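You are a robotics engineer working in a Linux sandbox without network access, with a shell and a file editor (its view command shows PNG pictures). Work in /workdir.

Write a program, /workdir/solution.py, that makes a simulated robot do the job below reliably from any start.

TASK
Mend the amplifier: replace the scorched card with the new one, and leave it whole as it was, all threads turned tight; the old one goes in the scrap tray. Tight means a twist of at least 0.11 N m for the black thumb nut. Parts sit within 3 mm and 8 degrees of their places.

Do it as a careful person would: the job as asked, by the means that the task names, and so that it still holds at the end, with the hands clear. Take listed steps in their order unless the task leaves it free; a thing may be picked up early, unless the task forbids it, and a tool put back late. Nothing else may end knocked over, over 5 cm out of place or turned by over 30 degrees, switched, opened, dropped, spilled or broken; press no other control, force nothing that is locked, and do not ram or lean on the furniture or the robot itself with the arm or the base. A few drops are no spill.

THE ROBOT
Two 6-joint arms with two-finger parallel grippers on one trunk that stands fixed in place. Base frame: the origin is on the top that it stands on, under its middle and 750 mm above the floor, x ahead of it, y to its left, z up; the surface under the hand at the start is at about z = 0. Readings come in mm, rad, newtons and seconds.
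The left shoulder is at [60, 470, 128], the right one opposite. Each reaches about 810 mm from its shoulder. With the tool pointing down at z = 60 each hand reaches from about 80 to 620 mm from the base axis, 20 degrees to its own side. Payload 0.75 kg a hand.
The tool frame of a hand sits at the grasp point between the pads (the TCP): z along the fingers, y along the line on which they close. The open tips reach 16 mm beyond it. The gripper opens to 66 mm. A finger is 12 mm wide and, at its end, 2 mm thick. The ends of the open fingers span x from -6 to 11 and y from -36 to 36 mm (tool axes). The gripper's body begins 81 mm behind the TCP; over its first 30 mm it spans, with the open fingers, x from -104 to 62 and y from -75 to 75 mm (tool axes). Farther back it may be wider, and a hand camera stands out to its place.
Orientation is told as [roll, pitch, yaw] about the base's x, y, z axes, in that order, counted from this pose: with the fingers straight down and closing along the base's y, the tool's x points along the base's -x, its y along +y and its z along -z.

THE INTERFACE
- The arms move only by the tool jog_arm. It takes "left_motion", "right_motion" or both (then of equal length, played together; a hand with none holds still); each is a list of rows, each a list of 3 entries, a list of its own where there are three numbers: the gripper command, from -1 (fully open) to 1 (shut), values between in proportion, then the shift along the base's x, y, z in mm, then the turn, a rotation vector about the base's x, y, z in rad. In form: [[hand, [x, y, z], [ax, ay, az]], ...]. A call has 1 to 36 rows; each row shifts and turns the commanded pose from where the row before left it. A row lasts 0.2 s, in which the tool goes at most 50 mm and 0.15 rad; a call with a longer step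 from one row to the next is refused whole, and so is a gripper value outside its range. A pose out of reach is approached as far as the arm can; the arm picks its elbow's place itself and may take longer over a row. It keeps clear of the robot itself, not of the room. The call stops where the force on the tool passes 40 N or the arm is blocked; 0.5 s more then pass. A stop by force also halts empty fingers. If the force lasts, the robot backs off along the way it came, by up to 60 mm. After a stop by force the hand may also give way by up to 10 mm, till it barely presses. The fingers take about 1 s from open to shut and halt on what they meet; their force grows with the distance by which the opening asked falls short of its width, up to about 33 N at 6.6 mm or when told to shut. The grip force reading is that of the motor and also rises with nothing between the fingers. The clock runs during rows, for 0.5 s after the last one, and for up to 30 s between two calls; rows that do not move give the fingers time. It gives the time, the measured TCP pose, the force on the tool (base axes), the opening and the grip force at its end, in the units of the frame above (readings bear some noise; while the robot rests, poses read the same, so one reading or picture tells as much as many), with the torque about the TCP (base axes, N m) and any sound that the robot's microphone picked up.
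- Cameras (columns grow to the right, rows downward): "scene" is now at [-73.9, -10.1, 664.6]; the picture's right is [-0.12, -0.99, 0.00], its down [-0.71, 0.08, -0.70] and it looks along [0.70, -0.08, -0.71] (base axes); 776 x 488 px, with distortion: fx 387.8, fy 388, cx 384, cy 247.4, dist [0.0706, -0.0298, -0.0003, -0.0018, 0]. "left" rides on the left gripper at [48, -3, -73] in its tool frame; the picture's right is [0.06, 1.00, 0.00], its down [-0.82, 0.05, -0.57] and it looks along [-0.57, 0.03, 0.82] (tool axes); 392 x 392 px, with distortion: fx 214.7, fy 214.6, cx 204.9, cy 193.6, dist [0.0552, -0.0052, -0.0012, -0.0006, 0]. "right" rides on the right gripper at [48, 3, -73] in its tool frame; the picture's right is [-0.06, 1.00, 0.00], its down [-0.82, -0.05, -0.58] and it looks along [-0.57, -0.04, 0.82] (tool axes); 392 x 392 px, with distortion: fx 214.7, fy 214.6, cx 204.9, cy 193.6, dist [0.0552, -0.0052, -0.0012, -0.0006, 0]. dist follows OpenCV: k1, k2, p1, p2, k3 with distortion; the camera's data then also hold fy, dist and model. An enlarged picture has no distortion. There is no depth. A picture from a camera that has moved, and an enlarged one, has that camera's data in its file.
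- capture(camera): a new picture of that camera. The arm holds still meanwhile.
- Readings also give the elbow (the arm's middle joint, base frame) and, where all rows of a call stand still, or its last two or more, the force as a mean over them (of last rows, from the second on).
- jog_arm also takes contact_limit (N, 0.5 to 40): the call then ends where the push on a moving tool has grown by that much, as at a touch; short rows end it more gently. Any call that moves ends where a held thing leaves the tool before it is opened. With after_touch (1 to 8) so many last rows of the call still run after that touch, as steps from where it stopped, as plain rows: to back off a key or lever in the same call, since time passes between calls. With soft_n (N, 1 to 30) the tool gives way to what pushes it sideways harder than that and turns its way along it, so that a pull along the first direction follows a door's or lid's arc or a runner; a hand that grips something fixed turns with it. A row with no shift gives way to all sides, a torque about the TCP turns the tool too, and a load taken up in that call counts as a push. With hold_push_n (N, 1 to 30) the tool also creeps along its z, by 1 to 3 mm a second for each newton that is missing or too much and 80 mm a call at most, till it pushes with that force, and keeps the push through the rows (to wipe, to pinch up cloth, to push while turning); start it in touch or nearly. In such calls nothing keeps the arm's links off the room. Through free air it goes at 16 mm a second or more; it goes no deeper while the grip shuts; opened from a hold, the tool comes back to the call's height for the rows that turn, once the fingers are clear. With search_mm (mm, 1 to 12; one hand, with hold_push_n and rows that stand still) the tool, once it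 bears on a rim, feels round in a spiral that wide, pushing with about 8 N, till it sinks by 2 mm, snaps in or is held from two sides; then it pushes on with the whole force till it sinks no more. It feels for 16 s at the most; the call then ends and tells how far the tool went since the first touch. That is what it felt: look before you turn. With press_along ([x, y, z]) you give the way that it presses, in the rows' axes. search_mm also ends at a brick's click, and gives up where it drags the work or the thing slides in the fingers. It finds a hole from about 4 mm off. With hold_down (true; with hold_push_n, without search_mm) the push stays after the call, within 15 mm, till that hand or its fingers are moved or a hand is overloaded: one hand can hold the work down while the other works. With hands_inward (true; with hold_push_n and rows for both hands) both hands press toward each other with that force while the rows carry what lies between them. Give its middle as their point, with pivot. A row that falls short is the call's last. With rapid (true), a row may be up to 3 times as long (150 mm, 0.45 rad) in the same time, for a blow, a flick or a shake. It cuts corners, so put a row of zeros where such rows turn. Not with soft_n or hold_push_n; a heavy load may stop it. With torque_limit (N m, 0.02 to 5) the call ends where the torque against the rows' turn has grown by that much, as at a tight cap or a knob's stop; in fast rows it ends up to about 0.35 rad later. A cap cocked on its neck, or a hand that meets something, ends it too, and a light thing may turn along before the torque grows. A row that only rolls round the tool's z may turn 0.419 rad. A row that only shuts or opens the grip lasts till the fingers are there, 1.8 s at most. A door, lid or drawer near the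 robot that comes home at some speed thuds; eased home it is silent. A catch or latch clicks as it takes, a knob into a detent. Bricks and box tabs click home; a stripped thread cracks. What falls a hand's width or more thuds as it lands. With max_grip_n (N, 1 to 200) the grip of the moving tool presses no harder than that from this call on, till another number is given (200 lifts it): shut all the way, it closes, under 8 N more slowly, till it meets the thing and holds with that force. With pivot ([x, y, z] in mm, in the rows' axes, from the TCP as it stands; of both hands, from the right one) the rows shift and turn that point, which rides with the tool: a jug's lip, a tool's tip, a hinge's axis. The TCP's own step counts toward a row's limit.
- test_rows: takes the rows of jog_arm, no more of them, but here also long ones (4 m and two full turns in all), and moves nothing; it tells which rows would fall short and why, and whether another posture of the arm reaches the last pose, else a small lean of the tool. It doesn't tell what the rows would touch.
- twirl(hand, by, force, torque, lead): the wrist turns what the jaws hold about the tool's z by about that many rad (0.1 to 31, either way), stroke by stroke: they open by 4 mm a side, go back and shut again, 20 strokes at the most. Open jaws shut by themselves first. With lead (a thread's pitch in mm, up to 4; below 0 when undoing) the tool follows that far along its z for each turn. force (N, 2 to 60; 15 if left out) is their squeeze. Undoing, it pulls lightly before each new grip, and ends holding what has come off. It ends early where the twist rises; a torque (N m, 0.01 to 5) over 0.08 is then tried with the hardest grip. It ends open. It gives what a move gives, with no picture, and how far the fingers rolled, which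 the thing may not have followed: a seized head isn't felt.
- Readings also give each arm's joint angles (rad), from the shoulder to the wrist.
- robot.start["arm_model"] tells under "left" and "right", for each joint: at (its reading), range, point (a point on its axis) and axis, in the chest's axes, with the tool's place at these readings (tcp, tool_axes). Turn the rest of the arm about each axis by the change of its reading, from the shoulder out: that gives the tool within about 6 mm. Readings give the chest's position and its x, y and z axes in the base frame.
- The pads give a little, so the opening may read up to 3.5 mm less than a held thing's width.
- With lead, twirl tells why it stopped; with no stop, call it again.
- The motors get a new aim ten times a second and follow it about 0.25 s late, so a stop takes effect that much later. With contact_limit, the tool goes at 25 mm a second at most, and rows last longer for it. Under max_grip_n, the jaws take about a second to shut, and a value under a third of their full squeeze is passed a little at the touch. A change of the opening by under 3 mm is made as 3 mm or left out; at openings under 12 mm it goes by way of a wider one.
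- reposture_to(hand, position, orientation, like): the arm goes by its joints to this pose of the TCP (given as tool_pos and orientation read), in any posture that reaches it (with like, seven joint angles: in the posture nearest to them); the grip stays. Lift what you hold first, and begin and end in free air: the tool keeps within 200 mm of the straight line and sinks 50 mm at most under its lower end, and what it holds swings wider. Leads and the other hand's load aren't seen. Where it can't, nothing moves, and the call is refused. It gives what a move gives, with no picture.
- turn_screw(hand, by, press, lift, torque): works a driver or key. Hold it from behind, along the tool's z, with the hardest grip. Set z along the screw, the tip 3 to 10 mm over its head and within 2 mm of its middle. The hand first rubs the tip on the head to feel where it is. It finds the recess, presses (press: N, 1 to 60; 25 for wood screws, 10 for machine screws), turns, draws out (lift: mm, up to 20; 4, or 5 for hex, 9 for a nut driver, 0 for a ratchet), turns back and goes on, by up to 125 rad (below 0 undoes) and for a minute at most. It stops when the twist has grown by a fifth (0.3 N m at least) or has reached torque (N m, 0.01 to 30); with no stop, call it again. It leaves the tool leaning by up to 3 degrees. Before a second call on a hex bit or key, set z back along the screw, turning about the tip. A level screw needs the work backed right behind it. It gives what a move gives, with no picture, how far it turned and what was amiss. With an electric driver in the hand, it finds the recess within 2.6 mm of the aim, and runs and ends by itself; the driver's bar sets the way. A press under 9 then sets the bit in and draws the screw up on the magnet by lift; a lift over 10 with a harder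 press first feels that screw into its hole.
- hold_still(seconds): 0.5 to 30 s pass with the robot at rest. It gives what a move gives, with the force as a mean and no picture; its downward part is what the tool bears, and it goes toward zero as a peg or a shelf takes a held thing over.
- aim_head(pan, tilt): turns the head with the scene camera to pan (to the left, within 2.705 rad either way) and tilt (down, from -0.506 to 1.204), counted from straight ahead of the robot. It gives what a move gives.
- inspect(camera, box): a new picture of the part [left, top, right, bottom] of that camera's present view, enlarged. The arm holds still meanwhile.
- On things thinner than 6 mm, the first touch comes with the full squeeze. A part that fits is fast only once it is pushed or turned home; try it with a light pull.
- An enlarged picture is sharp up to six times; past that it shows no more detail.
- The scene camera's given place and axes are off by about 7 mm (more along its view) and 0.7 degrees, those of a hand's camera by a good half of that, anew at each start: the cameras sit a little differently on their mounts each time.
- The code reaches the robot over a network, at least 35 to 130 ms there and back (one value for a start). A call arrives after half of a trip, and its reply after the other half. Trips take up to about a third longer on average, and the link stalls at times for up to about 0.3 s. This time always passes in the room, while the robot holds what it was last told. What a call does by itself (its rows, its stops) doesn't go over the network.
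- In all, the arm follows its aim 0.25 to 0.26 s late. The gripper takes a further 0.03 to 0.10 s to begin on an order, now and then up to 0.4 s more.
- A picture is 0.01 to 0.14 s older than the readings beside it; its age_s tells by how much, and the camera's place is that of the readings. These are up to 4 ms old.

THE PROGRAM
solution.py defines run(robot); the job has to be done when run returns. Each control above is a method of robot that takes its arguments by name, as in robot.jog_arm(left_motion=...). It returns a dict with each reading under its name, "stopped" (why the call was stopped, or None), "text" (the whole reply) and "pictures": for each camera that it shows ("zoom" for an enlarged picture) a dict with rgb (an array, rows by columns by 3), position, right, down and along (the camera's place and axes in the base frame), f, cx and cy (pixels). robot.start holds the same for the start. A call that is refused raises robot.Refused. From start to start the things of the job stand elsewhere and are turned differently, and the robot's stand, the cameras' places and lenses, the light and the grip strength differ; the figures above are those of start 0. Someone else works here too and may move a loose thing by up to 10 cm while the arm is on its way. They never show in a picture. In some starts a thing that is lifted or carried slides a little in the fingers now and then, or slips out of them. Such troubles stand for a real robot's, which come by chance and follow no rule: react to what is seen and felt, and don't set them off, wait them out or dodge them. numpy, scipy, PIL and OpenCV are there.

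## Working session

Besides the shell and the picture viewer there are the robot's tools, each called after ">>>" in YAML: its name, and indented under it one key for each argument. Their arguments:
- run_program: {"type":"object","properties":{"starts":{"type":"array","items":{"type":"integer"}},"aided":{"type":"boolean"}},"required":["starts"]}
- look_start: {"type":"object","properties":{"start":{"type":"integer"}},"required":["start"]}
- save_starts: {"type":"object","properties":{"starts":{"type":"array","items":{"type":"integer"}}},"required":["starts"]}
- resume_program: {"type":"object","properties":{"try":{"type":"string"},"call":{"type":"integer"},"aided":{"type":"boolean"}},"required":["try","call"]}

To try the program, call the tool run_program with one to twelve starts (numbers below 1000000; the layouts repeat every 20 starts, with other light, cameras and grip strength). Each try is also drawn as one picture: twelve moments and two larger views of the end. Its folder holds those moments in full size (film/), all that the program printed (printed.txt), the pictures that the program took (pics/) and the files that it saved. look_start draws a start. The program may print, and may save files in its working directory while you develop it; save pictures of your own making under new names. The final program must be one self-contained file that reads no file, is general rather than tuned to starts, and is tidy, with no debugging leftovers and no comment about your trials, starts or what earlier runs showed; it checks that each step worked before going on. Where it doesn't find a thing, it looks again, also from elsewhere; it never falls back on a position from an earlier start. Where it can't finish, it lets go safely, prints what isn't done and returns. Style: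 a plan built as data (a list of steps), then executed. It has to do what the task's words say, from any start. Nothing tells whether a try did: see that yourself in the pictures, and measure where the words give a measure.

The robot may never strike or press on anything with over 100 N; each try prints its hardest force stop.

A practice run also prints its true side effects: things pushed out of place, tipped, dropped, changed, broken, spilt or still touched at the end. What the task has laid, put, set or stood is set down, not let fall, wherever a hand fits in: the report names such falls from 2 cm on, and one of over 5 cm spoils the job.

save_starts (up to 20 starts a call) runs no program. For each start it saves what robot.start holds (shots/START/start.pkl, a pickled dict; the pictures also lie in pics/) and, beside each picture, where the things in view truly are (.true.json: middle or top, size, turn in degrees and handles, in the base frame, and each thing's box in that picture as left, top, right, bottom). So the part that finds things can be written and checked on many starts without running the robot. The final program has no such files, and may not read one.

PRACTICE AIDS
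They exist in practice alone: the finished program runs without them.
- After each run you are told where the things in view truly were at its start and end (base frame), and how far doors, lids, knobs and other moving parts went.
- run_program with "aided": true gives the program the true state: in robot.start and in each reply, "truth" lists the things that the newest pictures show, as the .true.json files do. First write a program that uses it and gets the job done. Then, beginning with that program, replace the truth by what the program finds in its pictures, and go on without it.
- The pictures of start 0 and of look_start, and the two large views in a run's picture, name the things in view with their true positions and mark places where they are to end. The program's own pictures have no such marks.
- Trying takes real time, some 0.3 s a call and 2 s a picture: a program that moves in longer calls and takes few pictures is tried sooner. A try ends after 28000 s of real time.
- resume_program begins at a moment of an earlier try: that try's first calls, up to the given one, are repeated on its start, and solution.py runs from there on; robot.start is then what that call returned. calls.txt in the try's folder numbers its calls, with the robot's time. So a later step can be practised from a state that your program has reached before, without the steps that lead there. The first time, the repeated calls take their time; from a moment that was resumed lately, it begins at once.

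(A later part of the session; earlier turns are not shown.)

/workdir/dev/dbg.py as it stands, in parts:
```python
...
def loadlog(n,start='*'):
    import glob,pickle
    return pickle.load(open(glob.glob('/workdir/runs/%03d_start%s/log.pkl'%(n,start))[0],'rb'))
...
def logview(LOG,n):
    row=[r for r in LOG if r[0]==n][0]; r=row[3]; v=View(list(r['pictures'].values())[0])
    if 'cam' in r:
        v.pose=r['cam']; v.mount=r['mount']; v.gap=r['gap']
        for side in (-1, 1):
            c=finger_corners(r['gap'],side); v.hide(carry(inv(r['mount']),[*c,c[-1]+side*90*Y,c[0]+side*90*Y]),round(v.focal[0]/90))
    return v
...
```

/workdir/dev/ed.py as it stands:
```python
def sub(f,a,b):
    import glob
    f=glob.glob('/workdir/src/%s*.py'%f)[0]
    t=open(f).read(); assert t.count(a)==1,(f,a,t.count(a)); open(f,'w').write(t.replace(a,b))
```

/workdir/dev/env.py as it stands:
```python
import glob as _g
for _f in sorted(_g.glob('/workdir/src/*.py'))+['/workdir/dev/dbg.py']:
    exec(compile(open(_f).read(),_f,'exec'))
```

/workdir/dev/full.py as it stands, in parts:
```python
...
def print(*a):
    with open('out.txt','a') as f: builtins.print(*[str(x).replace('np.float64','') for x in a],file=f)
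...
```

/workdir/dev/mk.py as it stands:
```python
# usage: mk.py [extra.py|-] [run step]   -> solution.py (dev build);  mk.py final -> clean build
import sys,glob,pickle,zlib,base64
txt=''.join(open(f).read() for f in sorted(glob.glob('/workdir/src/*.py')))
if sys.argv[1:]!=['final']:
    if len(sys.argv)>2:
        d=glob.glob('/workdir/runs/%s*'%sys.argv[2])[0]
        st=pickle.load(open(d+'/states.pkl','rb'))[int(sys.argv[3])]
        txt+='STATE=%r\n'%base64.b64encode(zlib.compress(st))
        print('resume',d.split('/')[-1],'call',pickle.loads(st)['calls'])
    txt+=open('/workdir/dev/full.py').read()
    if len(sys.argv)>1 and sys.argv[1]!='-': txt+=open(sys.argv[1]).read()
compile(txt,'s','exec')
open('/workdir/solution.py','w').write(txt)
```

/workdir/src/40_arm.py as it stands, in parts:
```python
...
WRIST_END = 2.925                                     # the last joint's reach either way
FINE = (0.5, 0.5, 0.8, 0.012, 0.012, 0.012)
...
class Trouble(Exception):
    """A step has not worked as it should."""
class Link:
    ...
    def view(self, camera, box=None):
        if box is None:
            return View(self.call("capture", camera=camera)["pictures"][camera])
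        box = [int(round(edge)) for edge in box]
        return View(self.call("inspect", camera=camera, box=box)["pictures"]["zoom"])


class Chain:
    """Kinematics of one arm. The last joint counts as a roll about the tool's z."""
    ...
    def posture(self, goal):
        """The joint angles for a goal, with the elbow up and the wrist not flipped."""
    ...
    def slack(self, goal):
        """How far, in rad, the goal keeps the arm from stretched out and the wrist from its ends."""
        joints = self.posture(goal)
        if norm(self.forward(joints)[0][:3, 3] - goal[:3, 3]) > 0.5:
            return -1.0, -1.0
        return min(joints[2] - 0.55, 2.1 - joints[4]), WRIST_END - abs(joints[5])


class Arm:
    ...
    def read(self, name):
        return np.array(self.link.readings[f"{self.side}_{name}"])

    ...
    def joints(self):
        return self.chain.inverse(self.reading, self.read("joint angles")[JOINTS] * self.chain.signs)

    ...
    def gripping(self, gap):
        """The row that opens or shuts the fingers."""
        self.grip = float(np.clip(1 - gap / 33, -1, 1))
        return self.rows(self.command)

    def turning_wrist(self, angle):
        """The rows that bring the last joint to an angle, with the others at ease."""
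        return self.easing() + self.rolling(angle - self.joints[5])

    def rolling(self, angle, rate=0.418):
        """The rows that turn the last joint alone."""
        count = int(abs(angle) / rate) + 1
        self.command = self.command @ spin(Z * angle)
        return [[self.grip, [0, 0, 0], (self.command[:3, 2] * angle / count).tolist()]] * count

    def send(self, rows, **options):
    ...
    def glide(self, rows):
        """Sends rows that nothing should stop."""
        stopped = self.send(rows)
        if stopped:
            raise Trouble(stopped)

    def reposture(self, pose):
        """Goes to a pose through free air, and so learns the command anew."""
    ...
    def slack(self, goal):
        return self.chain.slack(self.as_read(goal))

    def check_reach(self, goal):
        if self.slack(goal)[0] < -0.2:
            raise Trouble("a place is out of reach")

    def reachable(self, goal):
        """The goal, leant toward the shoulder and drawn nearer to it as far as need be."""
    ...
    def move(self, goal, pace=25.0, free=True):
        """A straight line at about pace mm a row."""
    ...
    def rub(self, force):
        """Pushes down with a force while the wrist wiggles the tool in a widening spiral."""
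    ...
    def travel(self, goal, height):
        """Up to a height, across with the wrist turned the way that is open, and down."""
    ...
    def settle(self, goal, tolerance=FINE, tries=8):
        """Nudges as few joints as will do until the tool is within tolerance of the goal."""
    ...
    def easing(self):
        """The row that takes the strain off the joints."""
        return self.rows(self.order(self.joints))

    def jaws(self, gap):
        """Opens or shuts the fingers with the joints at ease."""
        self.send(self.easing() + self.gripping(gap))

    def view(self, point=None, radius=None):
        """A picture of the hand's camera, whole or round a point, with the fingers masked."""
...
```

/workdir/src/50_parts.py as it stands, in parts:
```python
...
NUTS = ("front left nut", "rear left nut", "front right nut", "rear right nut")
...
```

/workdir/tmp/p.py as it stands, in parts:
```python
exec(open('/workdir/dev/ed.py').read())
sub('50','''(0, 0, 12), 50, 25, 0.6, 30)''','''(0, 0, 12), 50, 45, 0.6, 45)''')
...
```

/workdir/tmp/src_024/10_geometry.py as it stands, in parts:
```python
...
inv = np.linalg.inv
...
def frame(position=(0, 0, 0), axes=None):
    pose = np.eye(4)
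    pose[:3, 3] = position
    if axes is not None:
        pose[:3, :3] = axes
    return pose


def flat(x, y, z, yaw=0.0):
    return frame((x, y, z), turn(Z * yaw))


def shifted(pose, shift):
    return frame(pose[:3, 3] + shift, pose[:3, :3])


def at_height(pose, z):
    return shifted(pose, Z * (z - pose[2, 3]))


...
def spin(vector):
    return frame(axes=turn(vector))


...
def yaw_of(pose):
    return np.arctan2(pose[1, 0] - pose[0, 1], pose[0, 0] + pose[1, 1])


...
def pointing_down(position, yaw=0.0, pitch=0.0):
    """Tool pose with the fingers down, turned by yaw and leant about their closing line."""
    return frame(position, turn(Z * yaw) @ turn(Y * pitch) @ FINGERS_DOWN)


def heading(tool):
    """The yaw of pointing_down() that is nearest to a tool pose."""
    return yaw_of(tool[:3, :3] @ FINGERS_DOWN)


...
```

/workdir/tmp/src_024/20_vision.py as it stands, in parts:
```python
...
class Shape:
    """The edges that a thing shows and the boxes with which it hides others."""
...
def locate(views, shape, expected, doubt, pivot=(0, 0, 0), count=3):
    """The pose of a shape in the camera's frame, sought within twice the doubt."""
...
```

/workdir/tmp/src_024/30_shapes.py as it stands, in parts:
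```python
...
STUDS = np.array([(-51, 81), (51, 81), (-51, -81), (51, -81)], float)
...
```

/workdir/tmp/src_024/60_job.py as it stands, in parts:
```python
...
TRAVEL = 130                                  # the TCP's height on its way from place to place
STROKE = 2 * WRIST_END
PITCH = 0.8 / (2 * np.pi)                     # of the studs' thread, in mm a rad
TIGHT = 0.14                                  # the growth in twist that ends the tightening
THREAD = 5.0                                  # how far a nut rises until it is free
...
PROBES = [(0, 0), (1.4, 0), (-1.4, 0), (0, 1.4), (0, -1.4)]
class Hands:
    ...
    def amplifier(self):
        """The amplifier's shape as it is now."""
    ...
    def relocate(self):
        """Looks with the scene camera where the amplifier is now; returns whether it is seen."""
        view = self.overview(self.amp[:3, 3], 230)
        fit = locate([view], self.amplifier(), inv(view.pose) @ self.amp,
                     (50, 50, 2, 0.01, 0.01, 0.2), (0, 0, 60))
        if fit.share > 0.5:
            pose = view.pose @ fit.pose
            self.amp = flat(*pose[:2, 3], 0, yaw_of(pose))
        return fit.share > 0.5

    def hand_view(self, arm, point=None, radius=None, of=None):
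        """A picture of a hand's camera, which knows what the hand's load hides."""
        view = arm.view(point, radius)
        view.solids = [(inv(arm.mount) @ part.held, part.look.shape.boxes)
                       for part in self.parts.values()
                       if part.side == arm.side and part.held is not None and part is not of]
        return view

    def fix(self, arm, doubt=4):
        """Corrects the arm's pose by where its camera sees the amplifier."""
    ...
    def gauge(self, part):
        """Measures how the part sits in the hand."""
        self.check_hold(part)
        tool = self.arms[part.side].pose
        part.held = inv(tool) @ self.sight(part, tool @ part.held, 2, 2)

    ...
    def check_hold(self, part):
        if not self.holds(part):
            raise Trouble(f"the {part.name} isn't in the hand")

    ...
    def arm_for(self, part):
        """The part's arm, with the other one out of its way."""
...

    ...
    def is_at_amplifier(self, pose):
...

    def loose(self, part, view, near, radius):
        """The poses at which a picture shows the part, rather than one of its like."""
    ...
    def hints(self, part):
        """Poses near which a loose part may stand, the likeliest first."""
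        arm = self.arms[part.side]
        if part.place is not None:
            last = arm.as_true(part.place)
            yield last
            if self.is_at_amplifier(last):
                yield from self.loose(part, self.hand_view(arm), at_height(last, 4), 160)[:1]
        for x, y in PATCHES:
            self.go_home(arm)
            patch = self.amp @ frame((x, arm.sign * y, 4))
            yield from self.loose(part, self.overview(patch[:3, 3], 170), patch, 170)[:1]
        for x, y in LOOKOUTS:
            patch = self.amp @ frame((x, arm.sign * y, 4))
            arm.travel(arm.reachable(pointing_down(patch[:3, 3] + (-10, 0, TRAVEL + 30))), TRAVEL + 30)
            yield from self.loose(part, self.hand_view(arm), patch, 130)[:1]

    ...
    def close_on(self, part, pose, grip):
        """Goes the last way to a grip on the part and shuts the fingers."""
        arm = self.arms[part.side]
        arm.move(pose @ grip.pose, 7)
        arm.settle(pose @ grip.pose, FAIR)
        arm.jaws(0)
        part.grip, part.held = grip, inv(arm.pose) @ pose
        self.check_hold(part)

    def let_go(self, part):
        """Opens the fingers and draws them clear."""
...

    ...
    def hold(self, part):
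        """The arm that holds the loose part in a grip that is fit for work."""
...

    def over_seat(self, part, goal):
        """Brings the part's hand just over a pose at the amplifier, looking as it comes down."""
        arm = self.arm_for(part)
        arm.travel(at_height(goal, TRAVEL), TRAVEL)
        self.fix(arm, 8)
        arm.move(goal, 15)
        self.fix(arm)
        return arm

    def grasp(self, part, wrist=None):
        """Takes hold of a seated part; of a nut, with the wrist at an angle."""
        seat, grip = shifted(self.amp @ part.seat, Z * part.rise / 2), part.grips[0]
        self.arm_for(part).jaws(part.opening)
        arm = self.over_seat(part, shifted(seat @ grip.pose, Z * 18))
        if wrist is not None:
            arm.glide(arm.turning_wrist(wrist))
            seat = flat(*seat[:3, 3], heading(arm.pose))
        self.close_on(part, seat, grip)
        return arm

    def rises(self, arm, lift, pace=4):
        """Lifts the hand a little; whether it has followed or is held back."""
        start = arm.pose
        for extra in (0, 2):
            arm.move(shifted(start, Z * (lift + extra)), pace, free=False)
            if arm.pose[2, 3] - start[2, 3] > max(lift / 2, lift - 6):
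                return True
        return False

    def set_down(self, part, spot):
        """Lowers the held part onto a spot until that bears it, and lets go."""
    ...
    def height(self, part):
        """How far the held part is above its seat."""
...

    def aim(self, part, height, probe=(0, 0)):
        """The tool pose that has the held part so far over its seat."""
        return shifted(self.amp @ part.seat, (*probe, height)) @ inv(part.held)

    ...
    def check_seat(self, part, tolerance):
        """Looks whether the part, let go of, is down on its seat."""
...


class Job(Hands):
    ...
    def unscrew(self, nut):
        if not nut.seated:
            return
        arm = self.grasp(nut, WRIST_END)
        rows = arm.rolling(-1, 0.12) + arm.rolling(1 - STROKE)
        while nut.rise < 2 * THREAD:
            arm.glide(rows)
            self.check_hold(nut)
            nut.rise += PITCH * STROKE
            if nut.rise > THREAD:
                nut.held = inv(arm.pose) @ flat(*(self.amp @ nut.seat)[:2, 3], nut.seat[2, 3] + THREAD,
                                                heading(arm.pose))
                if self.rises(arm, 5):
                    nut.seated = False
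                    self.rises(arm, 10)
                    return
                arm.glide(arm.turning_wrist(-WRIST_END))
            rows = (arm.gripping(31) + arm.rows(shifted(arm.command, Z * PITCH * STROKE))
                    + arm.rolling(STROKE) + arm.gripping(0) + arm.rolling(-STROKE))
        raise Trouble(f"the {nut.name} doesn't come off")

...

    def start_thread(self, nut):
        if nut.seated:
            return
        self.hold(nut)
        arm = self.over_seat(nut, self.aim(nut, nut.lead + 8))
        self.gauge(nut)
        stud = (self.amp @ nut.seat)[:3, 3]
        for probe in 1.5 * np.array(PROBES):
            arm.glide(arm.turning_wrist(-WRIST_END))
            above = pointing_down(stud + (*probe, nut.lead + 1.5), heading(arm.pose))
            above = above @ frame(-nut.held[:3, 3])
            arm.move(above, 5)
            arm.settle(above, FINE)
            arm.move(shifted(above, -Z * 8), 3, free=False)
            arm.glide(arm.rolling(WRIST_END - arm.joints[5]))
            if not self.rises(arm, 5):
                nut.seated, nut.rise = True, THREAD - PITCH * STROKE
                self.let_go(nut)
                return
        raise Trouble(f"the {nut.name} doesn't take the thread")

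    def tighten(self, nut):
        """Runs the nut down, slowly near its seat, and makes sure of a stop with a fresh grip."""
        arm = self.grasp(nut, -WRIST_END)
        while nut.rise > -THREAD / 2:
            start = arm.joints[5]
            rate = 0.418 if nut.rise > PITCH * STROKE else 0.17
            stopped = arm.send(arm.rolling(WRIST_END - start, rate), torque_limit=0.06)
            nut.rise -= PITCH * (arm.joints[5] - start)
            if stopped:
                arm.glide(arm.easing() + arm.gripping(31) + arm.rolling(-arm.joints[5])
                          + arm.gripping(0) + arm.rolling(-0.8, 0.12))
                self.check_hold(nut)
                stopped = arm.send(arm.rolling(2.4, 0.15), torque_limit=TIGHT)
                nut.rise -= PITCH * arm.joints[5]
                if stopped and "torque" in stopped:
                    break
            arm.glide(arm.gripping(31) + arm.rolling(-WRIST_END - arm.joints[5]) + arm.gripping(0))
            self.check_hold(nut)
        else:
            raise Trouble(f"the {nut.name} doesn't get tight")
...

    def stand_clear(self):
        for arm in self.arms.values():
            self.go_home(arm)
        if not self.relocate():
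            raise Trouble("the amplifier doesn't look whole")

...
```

```bash
cd /workdir && cat > /tmp/f2.py <<'EOF'
exec(open('/workdir/dev/ed.py').read())
sub('40','''        if self.slack(goal)[0] < -0.2:''','''        if self.slack(goal)[0] < -0.4:''')
sub('60','''        arm.travel(at_height(goal, TRAVEL), TRAVEL)
        self.fix(arm, 8)''','''        arm.travel(arm.reachable(at_height(goal, TRAVEL)), TRAVEL)
        self.fix(arm, 8)''')
sub('60','''        fit = locate([view], self.amplifier(), inv(view.pose) @ self.amp,
                     (50, 50, 2, 0.01, 0.01, 0.2), (0, 0, 60))
        if fit.share > 0.5:
            pose = view.pose @ fit.pose
''','''        shape, pose = self.amplifier(), self.amp
        for across, around in ((50, 0.2), (10, 0.05)):
            fit = locate([view], shape, inv(view.pose) @ pose,
                         (across, across, 2, 0.01, 0.01, around), (0, 0, 60), 6)
            pose = view.pose @ fit.pose
            pose = flat(*pose[:2, 3], 0, yaw_of(pose))
        if fit.share > 0.5:
''')
sub('60','''            self.amp = flat(*pose[:2, 3], 0, yaw_of(pose))
        return fit.share''','''            self.amp = pose
        return fit.share''')
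# nuts: look across the amplifier
sub('60','''    def grasp(self, part, wrist=None):
        """Takes hold of a seated part; of a nut, with the wrist at an angle."""
        seat, grip = shifted(self.amp @ part.seat, Z * part.rise / 2), part.grips[0]
        self.arm_for(part).jaws(part.opening)
''','''    def seat_of(self, part):
        """The pose of the part's seat; for a nut, turned so that the camera looks inward."""
        x, y = part.seat[:2, 3]
        return self.amp @ part.seat @ spin(Z * np.arctan2(-y, -x) * (part.name in NUTS))

    def grasp(self, part, wrist=None):
        """Takes hold of a seated part; of a nut, with the wrist at an angle."""
        seat, grip = shifted(self.seat_of(part), Z * part.rise / 2), part.grips[0]
        self.arm_for(part).jaws(part.opening)
''')
sub('60','''        return shifted(self.amp @ part.seat, (*probe, height)) @ inv(part.held)''',
'''        return shifted(self.seat_of(part), (*probe, height)) @ inv(part.held)''')
sub('60','''                if self.rises(arm, 5):
                    nut.seated = False
                    self.rises(arm, 10)
                    return
                arm.glide(arm.turning_wrist(-WRIST_END))
''','''                start = arm.pose
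                if self.rises(arm, 5) and (arm.read("force")[2] > -10 or nut.rise > 1.5 * THREAD):
                    nut.seated = False
                    self.rises(arm, 10)
                    return
                arm.move(start, 4, free=False)
                arm.glide(arm.turning_wrist(-WRIST_END))
''')
old=open('/workdir/src/60_job.py').read()
a=old.index('    def start_thread(self, nut):'); b=old.index('    def stand_clear(self):')
new='''    def start_thread(self, nut):
        """Presses the nut lightly on its stud and turns it, until it has sunk into the thread."""
        if nut.seated:
            return
        self.hold(nut)
        arm = self.over_seat(nut, self.aim(nut, nut.lead + 8))
        self.gauge(nut)
        stud = (self.amp @ nut.seat)[:3, 3]
        arm.glide(arm.turning_wrist(-WRIST_END))
        for probe in PROBES:
            arm.glide(arm.turning_wrist(0.8 - WRIST_END))
            above = pointing_down(stud + (*probe, nut.lead + 1.5), heading(arm.pose))
            above = above @ frame(-nut.held[:3, 3])
            arm.move(above, 5)
            arm.settle(above, FINE)
            arm.move(shifted(above, -Z * 8), 3, free=False)
            if self.height(nut) > THREAD + 0.6:
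                arm.rub(4)
            nut.seated, nut.rise = True, THREAD - PITCH * (STROKE - 0.8)
            arm.glide(arm.rolling(WRIST_END - arm.joints[5]))
            if self.height(nut) < THREAD + 0.6:
                self.let_go(nut)
                return
            arm.glide(arm.turning_wrist(-WRIST_END))
            nut.seated = False
            arm.move(above, 4, free=False)
            self.gauge(nut)
        raise Trouble(f"the {nut.name} doesn't take the thread")

    def run_down(self, nut):
        """Turns the nut, slowly near its seat, till it stops even in a fresh grip, if it does."""
        arm = self.grasp(nut, -WRIST_END)
        while nut.rise > -THREAD / 2:
            start = arm.joints[5]
            rate = 0.418 if nut.rise > PITCH * STROKE else 0.17
            stopped = arm.send(arm.rolling(WRIST_END - start, rate), torque_limit=0.06)
            nut.rise -= PITCH * (arm.joints[5] - start)
            if stopped:
                arm.glide(arm.easing() + arm.gripping(31) + arm.rolling(-arm.joints[5])
                          + arm.gripping(0) + arm.rolling(-0.8, 0.12))
                self.check_hold(nut)
                stopped = arm.send(arm.rolling(2.4, 0.15), torque_limit=TIGHT)
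                nut.rise -= PITCH * arm.joints[5]
                if stopped and "torque" in stopped:
                    return True
            arm.glide(arm.gripping(31) + arm.rolling(-WRIST_END - arm.joints[5]) + arm.gripping(0))
            self.check_hold(nut)
        return False

    def tighten(self, nut):
        self.start_thread(nut)
        tight, arm = self.run_down(nut), self.arms[nut.side]
        self.let_go(nut)
        arm.reposture(arm.reachable(at_height(self.seat_of(nut) @ nut.grips[0].pose, 112)))
        if not tight or nut.rise > THREAD / 3:
            nut.rise = max(nut.rise, 0)
            self.unscrew(nut)
            raise Trouble(f"the {nut.name} doesn't run down on its thread")
        nut.rise = 0
        self.fix(arm)
        self.check_seat(nut, THREAD)

'''
open('/workdir/src/60_job.py','w').write(old[:a]+new+old[b:])
EOF
python3 /tmp/f2.py && cat > /tmp/a.py <<'EOF'
exec(open('/workdir/dev/env.py').read())
st,L=loadlog(24,8)
r=[x for x in L if x[0]==538][0][3]; v=logview(L,538); v.pose=r['eye']
sh=Shape(); sh.rows=r['rows']; sh.boxes=r['boxes']
import time;t=time.time()
pose=v.pose@r['expected']
for across, around in ((50, 0.2), (10, 0.05)):
    fit = locate([v], sh, inv(v.pose) @ pose,(across, across, 2, 0.01, 0.01, around), (0, 0, 60), 6)
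    pose = v.pose @ fit.pose; pose = flat(*pose[:2, 3], 0, yaw_of(pose)); print(fit.share,pose[:3,3],np.degrees(yaw_of(pose)),time.time()-t)
st,L=loadlog(24,2)
for side,sg in (('left',1),('right',-1)):
    ch=Chain(st['arm_model'][side],np.array(st['chest position']))
    for y0 in (-30,20,70):
        for x,y in STUDS:
            if (y0+y>0)==(sg>0): print(side,y0,x,y,ch.posture(pointing_down((340+x,y0+y,100),np.arctan2(-y,-x)))[5].round(2))
EOF
python3 /tmp/a.py
```

```text
0.32535562385028055 [317.73  17.36   0.  ] -0.6061254434394422 0.30802345275878906
0.8734519119326339 [324.5   19.82   0.  ] -1.36213192029647 0.5674455165863037
left -30 -51.0 81.0 -0.06
left -30 51.0 81.0 1.23
left 20 -51.0 81.0 -0.01
left 20 51.0 81.0 1.29
left 70 -51.0 81.0 0.06
left 70 51.0 81.0 1.37
right -30 -51.0 -81.0 -0.01
right -30 51.0 -81.0 -1.31
right 20 -51.0 -81.0 0.05
right 20 51.0 -81.0 -1.24
right 70 -51.0 -81.0 0.1
right 70 51.0 -81.0 -1.19
```

```bash
cd /workdir && cat > /tmp/f3.py <<'EOF'
exec(open('/workdir/dev/ed.py').read())
sub('60','''        part.grip, part.held = grip, inv(arm.pose) @ pose
        self.check_hold(part)
''','''        part.grip, part.held = grip, inv(arm.pose) @ pose
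        part.seated = part.seated and arm.gap > 3
        self.check_hold(part)
''')
sub('60','''            if self.is_at_amplifier(last):
                yield from self.loose(part, self.hand_view(arm), at_height(last, 4), 160)[:1]
''','''            if self.is_at_amplifier(last):
                yield from self.loose(part, self.hand_view(arm), at_height(last, 4), 160)[:1]
            else:
                yield shifted(self.amp @ part.seat, Z * part.lead)
''')
EOF
python3 /tmp/f3.py && sed -i 's/^            else:\n                yield shifted//' src/60_job.py && grep -n "part.seat" src/60_job.py | head -30
```

```text
30:            if part.seated and closed == (part.seat[2, 3] > 60):
107:            part.side = "left" if (self.amp @ part.seat)[1, 3] > 0 else "right"
158:                yield shifted(self.amp @ part.seat, Z * part.lead)
194:        part.seated = part.seated and arm.gap > 3
238:        x, y = part.seat[:2, 3]
239:        return self.amp @ part.seat @ spin(Z * np.arctan2(-y, -x) * (part.name in NUTS))
294:        return (self.arms[part.side].pose @ part.held)[2, 3] - part.seat[2, 3]
317:        seat = self.amp @ part.seat
374:        if part.seated:
376:            part.seated = False
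378:                part.seated = True
463:            self.over_seat(part, shifted(self.amp @ part.seat @ part.grips[0].pose, Z * 13))
473:        part.seated = True
549:            if self.holds(part) and not part.seated:
569:        level = part.seat[2, 3] if part.seat is not None and self.is_at_amplifier(pose) else 4
```

```bash
cd /workdir && cat > /tmp/f4.py <<'EOF'
exec(open('/workdir/dev/ed.py').read())
sub('60','''            else:
                yield shifted(self.amp @ part.seat, Z * part.lead)
''','')
EOF
python3 /tmp/f4.py && python3 dev/mk.py && python3 -c "import solution"
```

```text
(no output)
```

>>> run_program:
  starts: [21,22,34,29,23,33,37,38,39,25,32,36]
  aided: true

```text
start 21: the program ran to its end; ended at 1071 s after 525 calls; force stops 0; side effects: none; picture: runs/025_start21/film.png
truly, at the start (base frame, mm): amplifier lid middle [340.0, 70.0, 76.0], turned -90.0 degrees; new card middle [322.0, 261.0, 14.0], turned 135.0 degrees; black thumb nut middle [289.0, 151.0, 73.0], turned -90.0 degrees; black thumb nut middle [391.0, 151.0, 73.0], turned -90.0 degrees; black thumb nut middle [289.0, -11.0, 73.0], turned -90.0 degrees; black thumb nut middle [391.0, -11.0, 73.0], turned -90.0 degrees; scrap top [390.0, -200.0, 9.0], turned -90.0 degrees; bench amplifier middle [335.0, 70.0, 40.0], turned -90.0 degrees; repair tray middle [330.0, 70.0, 7.0], turned -90.0 degrees; scrap tray middle [390.0, -200.0, 16.0], turned -90.0 degrees; amplifier leaflet middle [604.0, -194.0, 133.0], turned -90.0 degrees; team t-shirt middle [602.0, 312.0, 44.0], its own corners (two of the hem, then the upper outer ends) [[509.0, 305.0, 3.0], [612.0, 331.0, 2.0], [521.0, 188.0, 12.0], [534.0, 372.0, 1.0]], the middle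 of its top edge [711.0, 281.0, 4.0], 12% lying open
truly, at the end (base frame, mm): amplifier lid middle [339.0, 69.0, 76.0], turned -91.0 degrees; black thumb nut middle [288.0, 151.0, 73.0], turned 23.0 degrees; black thumb nut middle [390.0, 150.0, 73.0], turned 24.0 degrees; black thumb nut middle [286.0, -11.0, 73.0], turned 10.0 degrees; black thumb nut middle [388.0, -12.0, 73.0], turned -8.0 degrees; scorched card middle [395.0, -197.0, 28.0], turned -90.0 degrees; scrap top [390.0, -200.0, 9.0], turned -90.0 degrees; scrap tray middle [390.0, -200.0, 16.0], turned -90.0 degrees; bench amplifier middle [333.0, 69.0, 40.0], turned -91.0 degrees; team t-shirt middle [602.0, 312.0, 44.0], its own corners (two of the hem, then the upper outer ends) [[509.0, 305.0, 3.0], [612.0, 331.0, 2.0], [521.0, 188.0, 12.0], [534.0, 372.0, 1.0]], the middle of its top edge [711.0, 281.0, 4.0], 12% lying open; repair tray middle [330.0, 70.0, 7.0], turned -90.0 degrees

start 22: the program ran to its end; ended at 1180 s after 582 calls; force stops 0; side effects: none; picture: runs/025_start22/film.png
truly, at the start (base frame, mm): amplifier lid middle [340.0, 70.0, 76.0], turned -90.0 degrees; new card middle [274.0, 253.0, 14.0], turned 77.0 degrees; black thumb nut middle [289.0, 151.0, 73.0], turned -90.0 degrees; black thumb nut middle [391.0, 151.0, 73.0], turned -90.0 degrees; black thumb nut middle [289.0, -11.0, 73.0], turned -90.0 degrees; black thumb nut middle [391.0, -11.0, 73.0], turned -90.0 degrees; scrap top [390.0, -200.0, 9.0], turned -90.0 degrees; scrap tray middle [390.0, -200.0, 16.0], turned -90.0 degrees; bench amplifier middle [335.0, 70.0, 40.0], turned -90.0 degrees; repair tray middle [330.0, 70.0, 7.0], turned -90.0 degrees; amplifier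 leaflet middle [605.0, -115.0, 133.0], turned -88.0 degrees; team t-shirt middle [602.0, 312.0, 44.0], its own corners (two of the hem, then the upper outer ends) [[509.0, 305.0, 3.0], [612.0, 331.0, 2.0], [521.0, 188.0, 12.0], [534.0, 372.0, 1.0]], the middle of its top edge [711.0, 281.0, 4.0], 12% lying open
truly, at the end (base frame, mm): amplifier lid middle [338.0, 72.0, 76.0], turned -90.0 degrees; black thumb nut middle [287.0, 153.0, 73.0], turned 20.0 degrees; black thumb nut middle [389.0, 152.0, 73.0], turned 15.0 degrees; black thumb nut middle [286.0, -9.0, 73.0], turned 22.0 degrees; black thumb nut middle [388.0, -10.0, 73.0], turned -7.0 degrees; scorched card middle [391.0, -194.0, 28.0], turned -91.0 degrees; scrap top [390.0, -200.0, 9.0], turned -90.0 degrees; scrap tray middle [390.0, -200.0, 16.0], turned -90.0 degrees; team t-shirt middle [602.0, 312.0, 44.0], its own corners (two of the hem, then the upper outer ends) [[509.0, 305.0, 3.0], [612.0, 331.0, 2.0], [521.0, 188.0, 12.0], [534.0, 372.0, 1.0]], the middle of its top edge [711.0, 281.0, 4.0], 12% lying open; bench amplifier middle [332.0, 72.0, 40.0], turned -90.0 degrees; repair tray middle [330.0, 70.0, 7.0], turned -90.0 degrees

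start 34: the program ran to its end; ended at 600 s after 288 calls; force stops 1, the hardest at 40 N; side effects: none; picture: runs/025_start34/film.png
truly, at the start (base frame, mm): amplifier lid middle [340.0, 70.0, 76.0], turned -90.0 degrees; new card middle [310.0, 304.0, 14.0], turned 46.0 degrees; black thumb nut middle [289.0, 151.0, 73.0], turned -90.0 degrees; black thumb nut middle [391.0, 151.0, 73.0], turned -90.0 degrees; black thumb nut middle [289.0, -11.0, 73.0], turned -90.0 degrees; black thumb nut middle [391.0, -11.0, 73.0], turned -90.0 degrees; scrap top [390.0, -200.0, 9.0], turned -90.0 degrees; scrap tray middle [390.0, -200.0, 16.0], turned -90.0 degrees; bench amplifier middle [335.0, 70.0, 40.0], turned -90.0 degrees; repair tray middle [330.0, 70.0, 7.0], turned -90.0 degrees; amplifier leaflet middle [612.0, -112.0, 133.0], turned -93.0 degrees; team t-shirt middle [602.0, 312.0, 44.0], its own corners (two of the hem, then the upper outer ends) [[509.0, 305.0, 3.0], [612.0, 331.0, 2.0], [521.0, 188.0, 12.0], [534.0, 372.0, 1.0]], the middle of its top edge [711.0, 281.0, 4.0], 12% lying open
truly, at the end (base frame, mm): yellow retainer bar middle [282.0, -117.0, 11.0], turned -91.0 degrees; amplifier lid middle [99.0, 241.0, 13.0], turned -90.0 degrees; new card middle [310.0, 304.0, 14.0], turned 46.0 degrees; black thumb nut middle [225.0, 100.0, 12.0], turned -35.0 degrees; black thumb nut middle [223.0, 160.0, 12.0], turned -37.0 degrees; black thumb nut middle [223.0, 40.0, 12.0], turned -159.0 degrees; black thumb nut middle [223.0, -18.0, 12.0], turned -166.0 degrees; scorched card middle [323.0, 51.0, 23.0], turned -90.0 degrees; scrap top [390.0, -200.0, 9.0], turned -90.0 degrees; scrap tray middle [390.0,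 -200.0, 16.0], turned -90.0 degrees; bench amplifier middle [334.0, 71.0, 40.0], turned -90.0 degrees; team t-shirt middle [602.0, 312.0, 44.0], its own corners (two of the hem, then the upper outer ends) [[509.0, 305.0, 3.0], [612.0, 331.0, 2.0], [521.0, 188.0, 12.0], [534.0, 372.0, 1.0]], the middle of its top edge [711.0, 281.0, 4.0], 12% lying open; repair tray middle [330.0, 70.0, 7.0], turned -90.0 degrees
GAVE UP at pull out the scorched card

start 29: the program ran to its end; ended at 1020 s after 498 calls; force stops 0; side effects: none; picture: runs/025_start29/film.png
truly, at the start (base frame, mm): amplifier lid middle [340.0, -30.0, 76.0], turned -90.0 degrees; new card middle [342.0, 197.0, 14.0], turned -153.0 degrees; black thumb nut middle [289.0, 51.0, 73.0], turned -90.0 degrees; black thumb nut middle [391.0, 51.0, 73.0], turned -90.0 degrees; black thumb nut middle [289.0, -111.0, 73.0], turned -90.0 degrees; black thumb nut middle [391.0, -111.0, 73.0], turned -90.0 degrees; scrap top [390.0, -300.0, 9.0], turned -90.0 degrees; bench amplifier middle [334.0, -30.0, 40.0], turned -90.0 degrees; scrap tray middle [390.0, -300.0, 16.0], turned -90.0 degrees; repair tray middle [330.0, -30.0, 7.0], turned -90.0 degrees; amplifier leaflet middle [616.0, -171.0, 133.0], turned -90.0 degrees; team t-shirt middle [602.0, 212.0, 44.0], its own corners (two of the hem, then the upper outer ends) [[509.0, 205.0, 3.0], [612.0, 231.0, 2.0], [521.0, 88.0, 12.0], [534.0, 272.0, 1.0]], the middle of its top edge [711.0, 181.0, 4.0], 12% lying open
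truly, at the end (base frame, mm): amplifier lid middle [335.0, -31.0, 76.0], turned -90.0 degrees; black thumb nut middle [285.0, 51.0, 73.0], turned 14.0 degrees; black thumb nut middle [387.0, 50.0, 73.0], turned 9.0 degrees; black thumb nut middle [285.0, -111.0, 73.0], turned 28.0 degrees; black thumb nut middle [387.0, -112.0, 73.0], turned 18.0 degrees; scorched card middle [392.0, -297.0, 28.0], turned -89.0 degrees; scrap top [390.0, -300.0, 9.0], turned -90.0 degrees; scrap tray middle [390.0, -300.0, 16.0], turned -90.0 degrees

start 23: the program ran to its end; ended at 908 s after 452 calls; force stops 0; side effects: none; picture: runs/025_start23/film.png
truly, at the start (base frame, mm): amplifier lid middle [340.0, 20.0, 76.0], turned -90.0 degrees; new card middle [430.0, 255.0, 14.0], turned 4.0 degrees; black thumb nut middle [289.0, 101.0, 73.0], turned -90.0 degrees; black thumb nut middle [391.0, 101.0, 73.0], turned -90.0 degrees; black thumb nut middle [289.0, -61.0, 73.0], turned -90.0 degrees; black thumb nut middle [391.0, -61.0, 73.0], turned -90.0 degrees; scrap top [390.0, -250.0, 9.0], turned -90.0 degrees; bench amplifier middle [335.0, 20.0, 40.0], turned -90.0 degrees; repair tray middle [330.0, 20.0, 7.0], turned -90.0 degrees; scrap tray middle [390.0, -250.0, 16.0], turned -90.0 degrees; amplifier leaflet middle [605.0, -137.0, 133.0], turned -86.0 degrees; team t-shirt middle [602.0, 262.0, 44.0], its own corners (two of the hem, then the upper outer ends) [[509.0, 255.0, 3.0], [612.0, 281.0, 2.0], [521.0, 138.0, 12.0], [534.0, 322.0, 1.0]], the middle of its top edge [711.0, 231.0, 4.0], 12% lying open
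truly, at the end (base frame, mm): yellow retainer bar middle [279.0, -170.0, 11.0], turned -89.0 degrees; amplifier lid middle [103.0, 190.0, 13.0], turned -91.0 degrees; new card middle [340.0, -7.0, 31.0], turned -90.0 degrees; black thumb nut middle [222.0, 49.0, 12.0], turned -26.0 degrees; black thumb nut middle [224.0, 109.0, 12.0], turned -32.0 degrees; black thumb nut middle [223.0, -9.0, 12.0], turned -148.0 degrees; black thumb nut middle [222.0, -70.0, 12.0], turned -164.0 degrees; scorched card middle [392.0, -246.0, 28.0], turned -90.0 degrees; scrap top [390.0, -250.0, 9.0], turned -90.0 degrees; scrap tray middle [390.0, -250.0, 16.0], turned -90.0 degrees
GAVE UP at put the retainer bar on

start 33: the program ran to its end; ended at 1081 s after 531 calls; force stops 0; side effects: none; picture: runs/025_start33/film.png
truly, at the start (base frame, mm): amplifier lid middle [340.0, 20.0, 76.0], turned -90.0 degrees; new card middle [291.0, 188.0, 14.0], turned -36.0 degrees; black thumb nut middle [289.0, 101.0, 73.0], turned -90.0 degrees; black thumb nut middle [391.0, 101.0, 73.0], turned -90.0 degrees; black thumb nut middle [289.0, -61.0, 73.0], turned -90.0 degrees; black thumb nut middle [391.0, -61.0, 73.0], turned -90.0 degrees; scrap top [390.0, -250.0, 9.0], turned -90.0 degrees; bench amplifier middle [335.0, 20.0, 40.0], turned -90.0 degrees; scrap tray middle [390.0, -250.0, 16.0], turned -90.0 degrees; repair tray middle [330.0, 20.0, 7.0], turned -90.0 degrees; amplifier leaflet middle [594.0, -220.0, 133.0], turned -93.0 degrees; team t-shirt middle [602.0, 262.0, 44.0], its own corners (two of the hem, then the upper outer ends) [[509.0, 255.0, 3.0], [612.0, 281.0, 2.0], [521.0, 138.0, 12.0], [534.0, 322.0, 1.0]], the middle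 of its top edge [711.0, 231.0, 4.0], 12% lying open
truly, at the end (base frame, mm): amplifier lid middle [339.0, 17.0, 75.0], turned -91.0 degrees; black thumb nut middle [288.0, 99.0, 73.0], turned 8.0 degrees; black thumb nut middle [390.0, 97.0, 73.0], turned 28.0 degrees; black thumb nut middle [285.0, -63.0, 73.0], turned 3.0 degrees; black thumb nut middle [387.0, -65.0, 73.0], turned 16.0 degrees; scorched card middle [391.0, -247.0, 28.0], turned -91.0 degrees; scrap top [390.0, -250.0, 9.0], turned -90.0 degrees; scrap tray middle [390.0, -250.0, 16.0], turned -90.0 degrees; amplifier leaflet middle [594.0, -220.0, 133.0], turned -93.0 degrees; team t-shirt middle [602.0, 262.0, 44.0], its own corners (two of the hem, then the upper outer ends) [[509.0, 255.0, 3.0], [612.0, 281.0, 2.0], [521.0, 138.0, 12.0], [534.0, 322.0, 1.0]], the middle of its top edge [711.0, 231.0, 4.0], 12% lying open

start 37: the program ran to its end; ended at 1073 s after 527 calls; force stops 0; side effects: none; picture: runs/025_start37/film.png
truly, at the start (base frame, mm): amplifier lid middle [340.0, 20.0, 76.0], turned -90.0 degrees; new card middle [314.0, 251.0, 14.0], turned -3.0 degrees; black thumb nut middle [289.0, 101.0, 73.0], turned -90.0 degrees; black thumb nut middle [391.0, 101.0, 73.0], turned -90.0 degrees; black thumb nut middle [289.0, -61.0, 73.0], turned -90.0 degrees; black thumb nut middle [391.0, -61.0, 73.0], turned -90.0 degrees; scrap top [390.0, -250.0, 9.0], turned -90.0 degrees; scrap tray middle [390.0, -250.0, 16.0], turned -90.0 degrees; bench amplifier middle [335.0, 20.0, 40.0], turned -90.0 degrees; repair tray middle [330.0, 20.0, 7.0], turned -90.0 degrees; amplifier leaflet middle [618.0, -196.0, 133.0], turned -92.0 degrees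; team t-shirt middle [602.0, 262.0, 44.0], its own corners (two of the hem, then the upper outer ends) [[509.0, 255.0, 3.0], [612.0, 281.0, 2.0], [521.0, 138.0, 12.0], [534.0, 322.0, 1.0]], the middle of its top edge [711.0, 231.0, 4.0], 12% lying open
truly, at the end (base frame, mm): amplifier lid middle [338.0, 20.0, 76.0], turned -91.0 degrees; black thumb nut middle [287.0, 100.0, 73.0], turned 44.0 degrees; black thumb nut middle [389.0, 100.0, 73.0], turned 23.0 degrees; black thumb nut middle [286.0, -62.0, 73.0], turned 24.0 degrees; black thumb nut middle [388.0, -62.0, 73.0], turned 27.0 degrees; scorched card middle [394.0, -245.0, 28.0], turned -89.0 degrees; scrap top [390.0, -250.0, 9.0], turned -90.0 degrees; scrap tray middle [390.0, -250.0, 16.0], turned -90.0 degrees

start 38: the program ran to its end; ended at 1139 s after 579 calls; force stops 0; side effects: none; picture: runs/025_start38/film.png
truly, at the start (base frame, mm): amplifier lid middle [340.0, 20.0, 76.0], turned -90.0 degrees; new card middle [362.0, 238.0, 14.0], turned 152.0 degrees; black thumb nut middle [289.0, 101.0, 73.0], turned -90.0 degrees; black thumb nut middle [391.0, 101.0, 73.0], turned -90.0 degrees; black thumb nut middle [289.0, -61.0, 73.0], turned -90.0 degrees; black thumb nut middle [391.0, -61.0, 73.0], turned -90.0 degrees; scrap top [390.0, -250.0, 9.0], turned -90.0 degrees; bench amplifier middle [335.0, 20.0, 40.0], turned -90.0 degrees; repair tray middle [330.0, 20.0, 7.0], turned -90.0 degrees; scrap tray middle [390.0, -250.0, 16.0], turned -90.0 degrees; amplifier leaflet middle [590.0, -122.0, 133.0], turned -92.0 degrees; team t-shirt middle [602.0, 262.0, 44.0], its own corners (two of the hem, then the upper outer ends) [[509.0, 255.0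, 3.0], [612.0, 281.0, 2.0], [521.0, 138.0, 12.0], [534.0, 322.0, 1.0]], the middle of its top edge [711.0, 231.0, 4.0], 12% lying open
truly, at the end (base frame, mm): amplifier lid middle [335.0, 17.0, 76.0], turned -90.0 degrees; black thumb nut middle [284.0, 98.0, 73.0], turned 18.0 degrees; black thumb nut middle [386.0, 99.0, 73.0], turned 20.0 degrees; black thumb nut middle [285.0, -64.0, 73.0], turned 27.0 degrees; black thumb nut middle [387.0, -63.0, 73.0], turned 23.0 degrees; scorched card middle [415.0, -253.0, 18.0], turned -82.0 degrees; scrap top [391.0, -249.0, 9.0], turned -90.0 degrees; scrap tray middle [391.0, -249.0, 16.0], turned -90.0 degrees; team t-shirt middle [602.0, 262.0, 44.0], its own corners (two of the hem, then the upper outer ends) [[509.0, 255.0, 3.0], [612.0, 281.0, 2.0], [521.0, 138.0, 12.0], [534.0, 322.0, 1.0]], the middle of its top edge [711.0, 231.0, 4.0], 12% lying open

start 39: the program ran to its end; ended at 1077 s after 537 calls; force stops 0; side effects: none; picture: runs/025_start39/film.png
truly, at the start (base frame, mm): amplifier lid middle [340.0, 20.0, 76.0], turned -90.0 degrees; new card middle [265.0, 188.0, 14.0], turned 169.0 degrees; black thumb nut middle [289.0, 101.0, 73.0], turned -90.0 degrees; black thumb nut middle [391.0, 101.0, 73.0], turned -90.0 degrees; black thumb nut middle [289.0, -61.0, 73.0], turned -90.0 degrees; black thumb nut middle [391.0, -61.0, 73.0], turned -90.0 degrees; scrap top [390.0, -250.0, 9.0], turned -90.0 degrees; bench amplifier middle [335.0, 20.0, 40.0], turned -90.0 degrees; repair tray middle [330.0, 20.0, 7.0], turned -90.0 degrees; scrap tray middle [390.0, -250.0, 16.0], turned -90.0 degrees; team t-shirt middle [602.0, 262.0, 44.0], its own corners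 (two of the hem, then the upper outer ends) [[509.0, 255.0, 3.0], [612.0, 281.0, 2.0], [521.0, 138.0, 12.0], [534.0, 322.0, 1.0]], the middle of its top edge [711.0, 231.0, 4.0], 12% lying open; amplifier leaflet middle [600.0, -103.0, 133.0], turned -93.0 degrees
truly, at the end (base frame, mm): amplifier lid middle [339.0, 19.0, 76.0], turned -90.0 degrees; black thumb nut middle [287.0, 100.0, 73.0], turned 11.0 degrees; black thumb nut middle [389.0, 100.0, 73.0], turned 12.0 degrees; black thumb nut middle [288.0, -62.0, 73.0], turned 25.0 degrees; black thumb nut middle [390.0, -62.0, 73.0], turned 24.0 degrees; scorched card middle [394.0, -249.0, 28.0], turned -91.0 degrees; scrap top [390.0, -250.0, 9.0], turned -90.0 degrees; scrap tray middle [390.0, -250.0, 16.0], turned -90.0 degrees

start 25: the program ran to its end; ended at 1101 s after 542 calls; force stops 0; side effects: none; picture: runs/025_start25/film.png
truly, at the start (base frame, mm): amplifier lid middle [340.0, 20.0, 76.0], turned -90.0 degrees; new card middle [315.0, 237.0, 14.0], turned -171.0 degrees; black thumb nut middle [289.0, 101.0, 73.0], turned -90.0 degrees; black thumb nut middle [391.0, 101.0, 73.0], turned -90.0 degrees; black thumb nut middle [289.0, -61.0, 73.0], turned -90.0 degrees; black thumb nut middle [391.0, -61.0, 73.0], turned -90.0 degrees; scrap top [390.0, -250.0, 9.0], turned -90.0 degrees; bench amplifier middle [335.0, 20.0, 40.0], turned -90.0 degrees; repair tray middle [330.0, 20.0, 7.0], turned -90.0 degrees; scrap tray middle [390.0, -250.0, 16.0], turned -90.0 degrees; amplifier leaflet middle [597.0, -117.0, 133.0], turned -86.0 degrees; team t-shirt middle [602.0, 262.0, 44.0], its own corners (two of the hem, then the upper outer ends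) [[509.0, 255.0, 3.0], [612.0, 281.0, 2.0], [521.0, 138.0, 12.0], [534.0, 322.0, 1.0]], the middle of its top edge [711.0, 231.0, 4.0], 12% lying open
truly, at the end (base frame, mm): amplifier lid middle [337.0, 21.0, 76.0], turned -90.0 degrees; black thumb nut middle [286.0, 101.0, 73.0], turned 33.0 degrees; black thumb nut middle [388.0, 101.0, 73.0], turned 25.0 degrees; black thumb nut middle [285.0, -61.0, 73.0], turned 22.0 degrees; black thumb nut middle [387.0, -61.0, 73.0], turned 24.0 degrees; scorched card middle [393.0, -250.0, 28.0], turned -90.0 degrees; scrap top [390.0, -250.0, 9.0], turned -90.0 degrees; scrap tray middle [390.0, -250.0, 16.0], turned -90.0 degrees; team t-shirt middle [602.0, 262.0, 44.0], its own corners (two of the hem, then the upper outer ends) [[509.0, 255.0, 3.0], [612.0, 281.0, 2.0], [521.0, 138.0, 12.0], [534.0, 322.0, 1.0]], the middle of its top edge [711.0, 231.0, 4.0], 12% lying open

start 32: the program ran to its end; ended at 1077 s after 527 calls; force stops 0; side effects: none; picture: runs/025_start32/film.png
truly, at the start (base frame, mm): amplifier lid middle [340.0, 20.0, 76.0], turned -90.0 degrees; new card middle [398.0, 153.0, 14.0], turned 157.0 degrees; black thumb nut middle [289.0, 101.0, 73.0], turned -90.0 degrees; black thumb nut middle [391.0, 101.0, 73.0], turned -90.0 degrees; black thumb nut middle [289.0, -61.0, 73.0], turned -90.0 degrees; black thumb nut middle [391.0, -61.0, 73.0], turned -90.0 degrees; scrap top [390.0, -250.0, 9.0], turned -90.0 degrees; bench amplifier middle [335.0, 20.0, 40.0], turned -90.0 degrees; repair tray middle [330.0, 20.0, 7.0], turned -90.0 degrees; scrap tray middle [390.0, -250.0, 16.0], turned -90.0 degrees; team t-shirt middle [602.0, 262.0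, 44.0], its own corners (two of the hem, then the upper outer ends) [[509.0, 255.0, 3.0], [612.0, 281.0, 2.0], [521.0, 138.0, 12.0], [534.0, 322.0, 1.0]], the middle of its top edge [711.0, 231.0, 4.0], 12% lying open; amplifier leaflet middle [590.0, -245.0, 133.0], turned -88.0 degrees
truly, at the end (base frame, mm): amplifier lid middle [337.0, 18.0, 76.0], turned -91.0 degrees; black thumb nut middle [287.0, 100.0, 73.0], turned 37.0 degrees; black thumb nut middle [389.0, 99.0, 73.0], turned 8.0 degrees; black thumb nut middle [285.0, -62.0, 73.0], turned 31.0 degrees; black thumb nut middle [387.0, -63.0, 73.0], turned 22.0 degrees; scorched card middle [392.0, -249.0, 28.0], turned -91.0 degrees; scrap top [390.0, -250.0, 9.0], turned -90.0 degrees; scrap tray middle [390.0, -250.0, 16.0], turned -90.0 degrees; amplifier leaflet middle [590.0, -245.0, 133.0], turned -88.0 degrees; team t-shirt middle [602.0, 262.0, 44.0], its own corners (two of the hem, then the upper outer ends) [[509.0, 255.0, 3.0], [612.0, 281.0, 2.0], [521.0, 138.0, 12.0], [534.0, 322.0, 1.0]], the middle of its top edge [711.0, 231.0, 4.0], 12% lying open

start 36: the program ran to its end; ended at 1033 s after 495 calls; force stops 0; side effects: none; picture: runs/025_start36/film.png
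truly, at the start (base frame, mm): amplifier lid middle [340.0, 20.0, 76.0], turned -90.0 degrees; new card middle [376.0, 220.0, 15.0], turned -79.0 degrees; black thumb nut middle [289.0, 101.0, 73.0], turned -90.0 degrees; black thumb nut middle [391.0, 101.0, 73.0], turned -90.0 degrees; black thumb nut middle [289.0, -61.0, 73.0], turned -90.0 degrees; black thumb nut middle [391.0, -61.0, 73.0], turned -90.0 degrees; scrap top [390.0, -250.0, 9.0], turned -90.0 degrees; bench amplifier middle [335.0, 20.0, 40.0], turned -90.0 degrees; repair tray middle [330.0, 20.0, 7.0], turned -90.0 degrees; scrap tray middle [390.0, -250.0, 16.0], turned -90.0 degrees; amplifier leaflet middle [589.0, -139.0, 133.0], turned -92.0 degrees; team t-shirt middle [602.0, 262.0, 44.0], its own corners (two of the hem, then the upper outer ends) [[509.0, 255.0, 3.0], [612.0, 281.0, 2.0], [521.0, 138.0, 12.0], [534.0, 322.0, 1.0]], the middle of its top edge [711.0, 231.0, 4.0], 12% lying open
truly, at the end (base frame, mm): amplifier lid middle [341.0, 17.0, 76.0], turned -91.0 degrees; black thumb nut middle [290.0, 100.0, 73.0], turned 12.0 degrees; black thumb nut middle [392.0, 98.0, 73.0], turned 34.0 degrees; black thumb nut middle [287.0, -62.0, 73.0], turned 1.0 degrees; black thumb nut middle [389.0, -64.0, 73.0], turned -10.0 degrees; scorched card middle [391.0, -251.0, 28.0], turned -90.0 degrees; scrap top [390.0, -250.0, 9.0], turned -90.0 degrees; scrap tray middle [390.0, -250.0, 16.0], turned -90.0 degrees
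```

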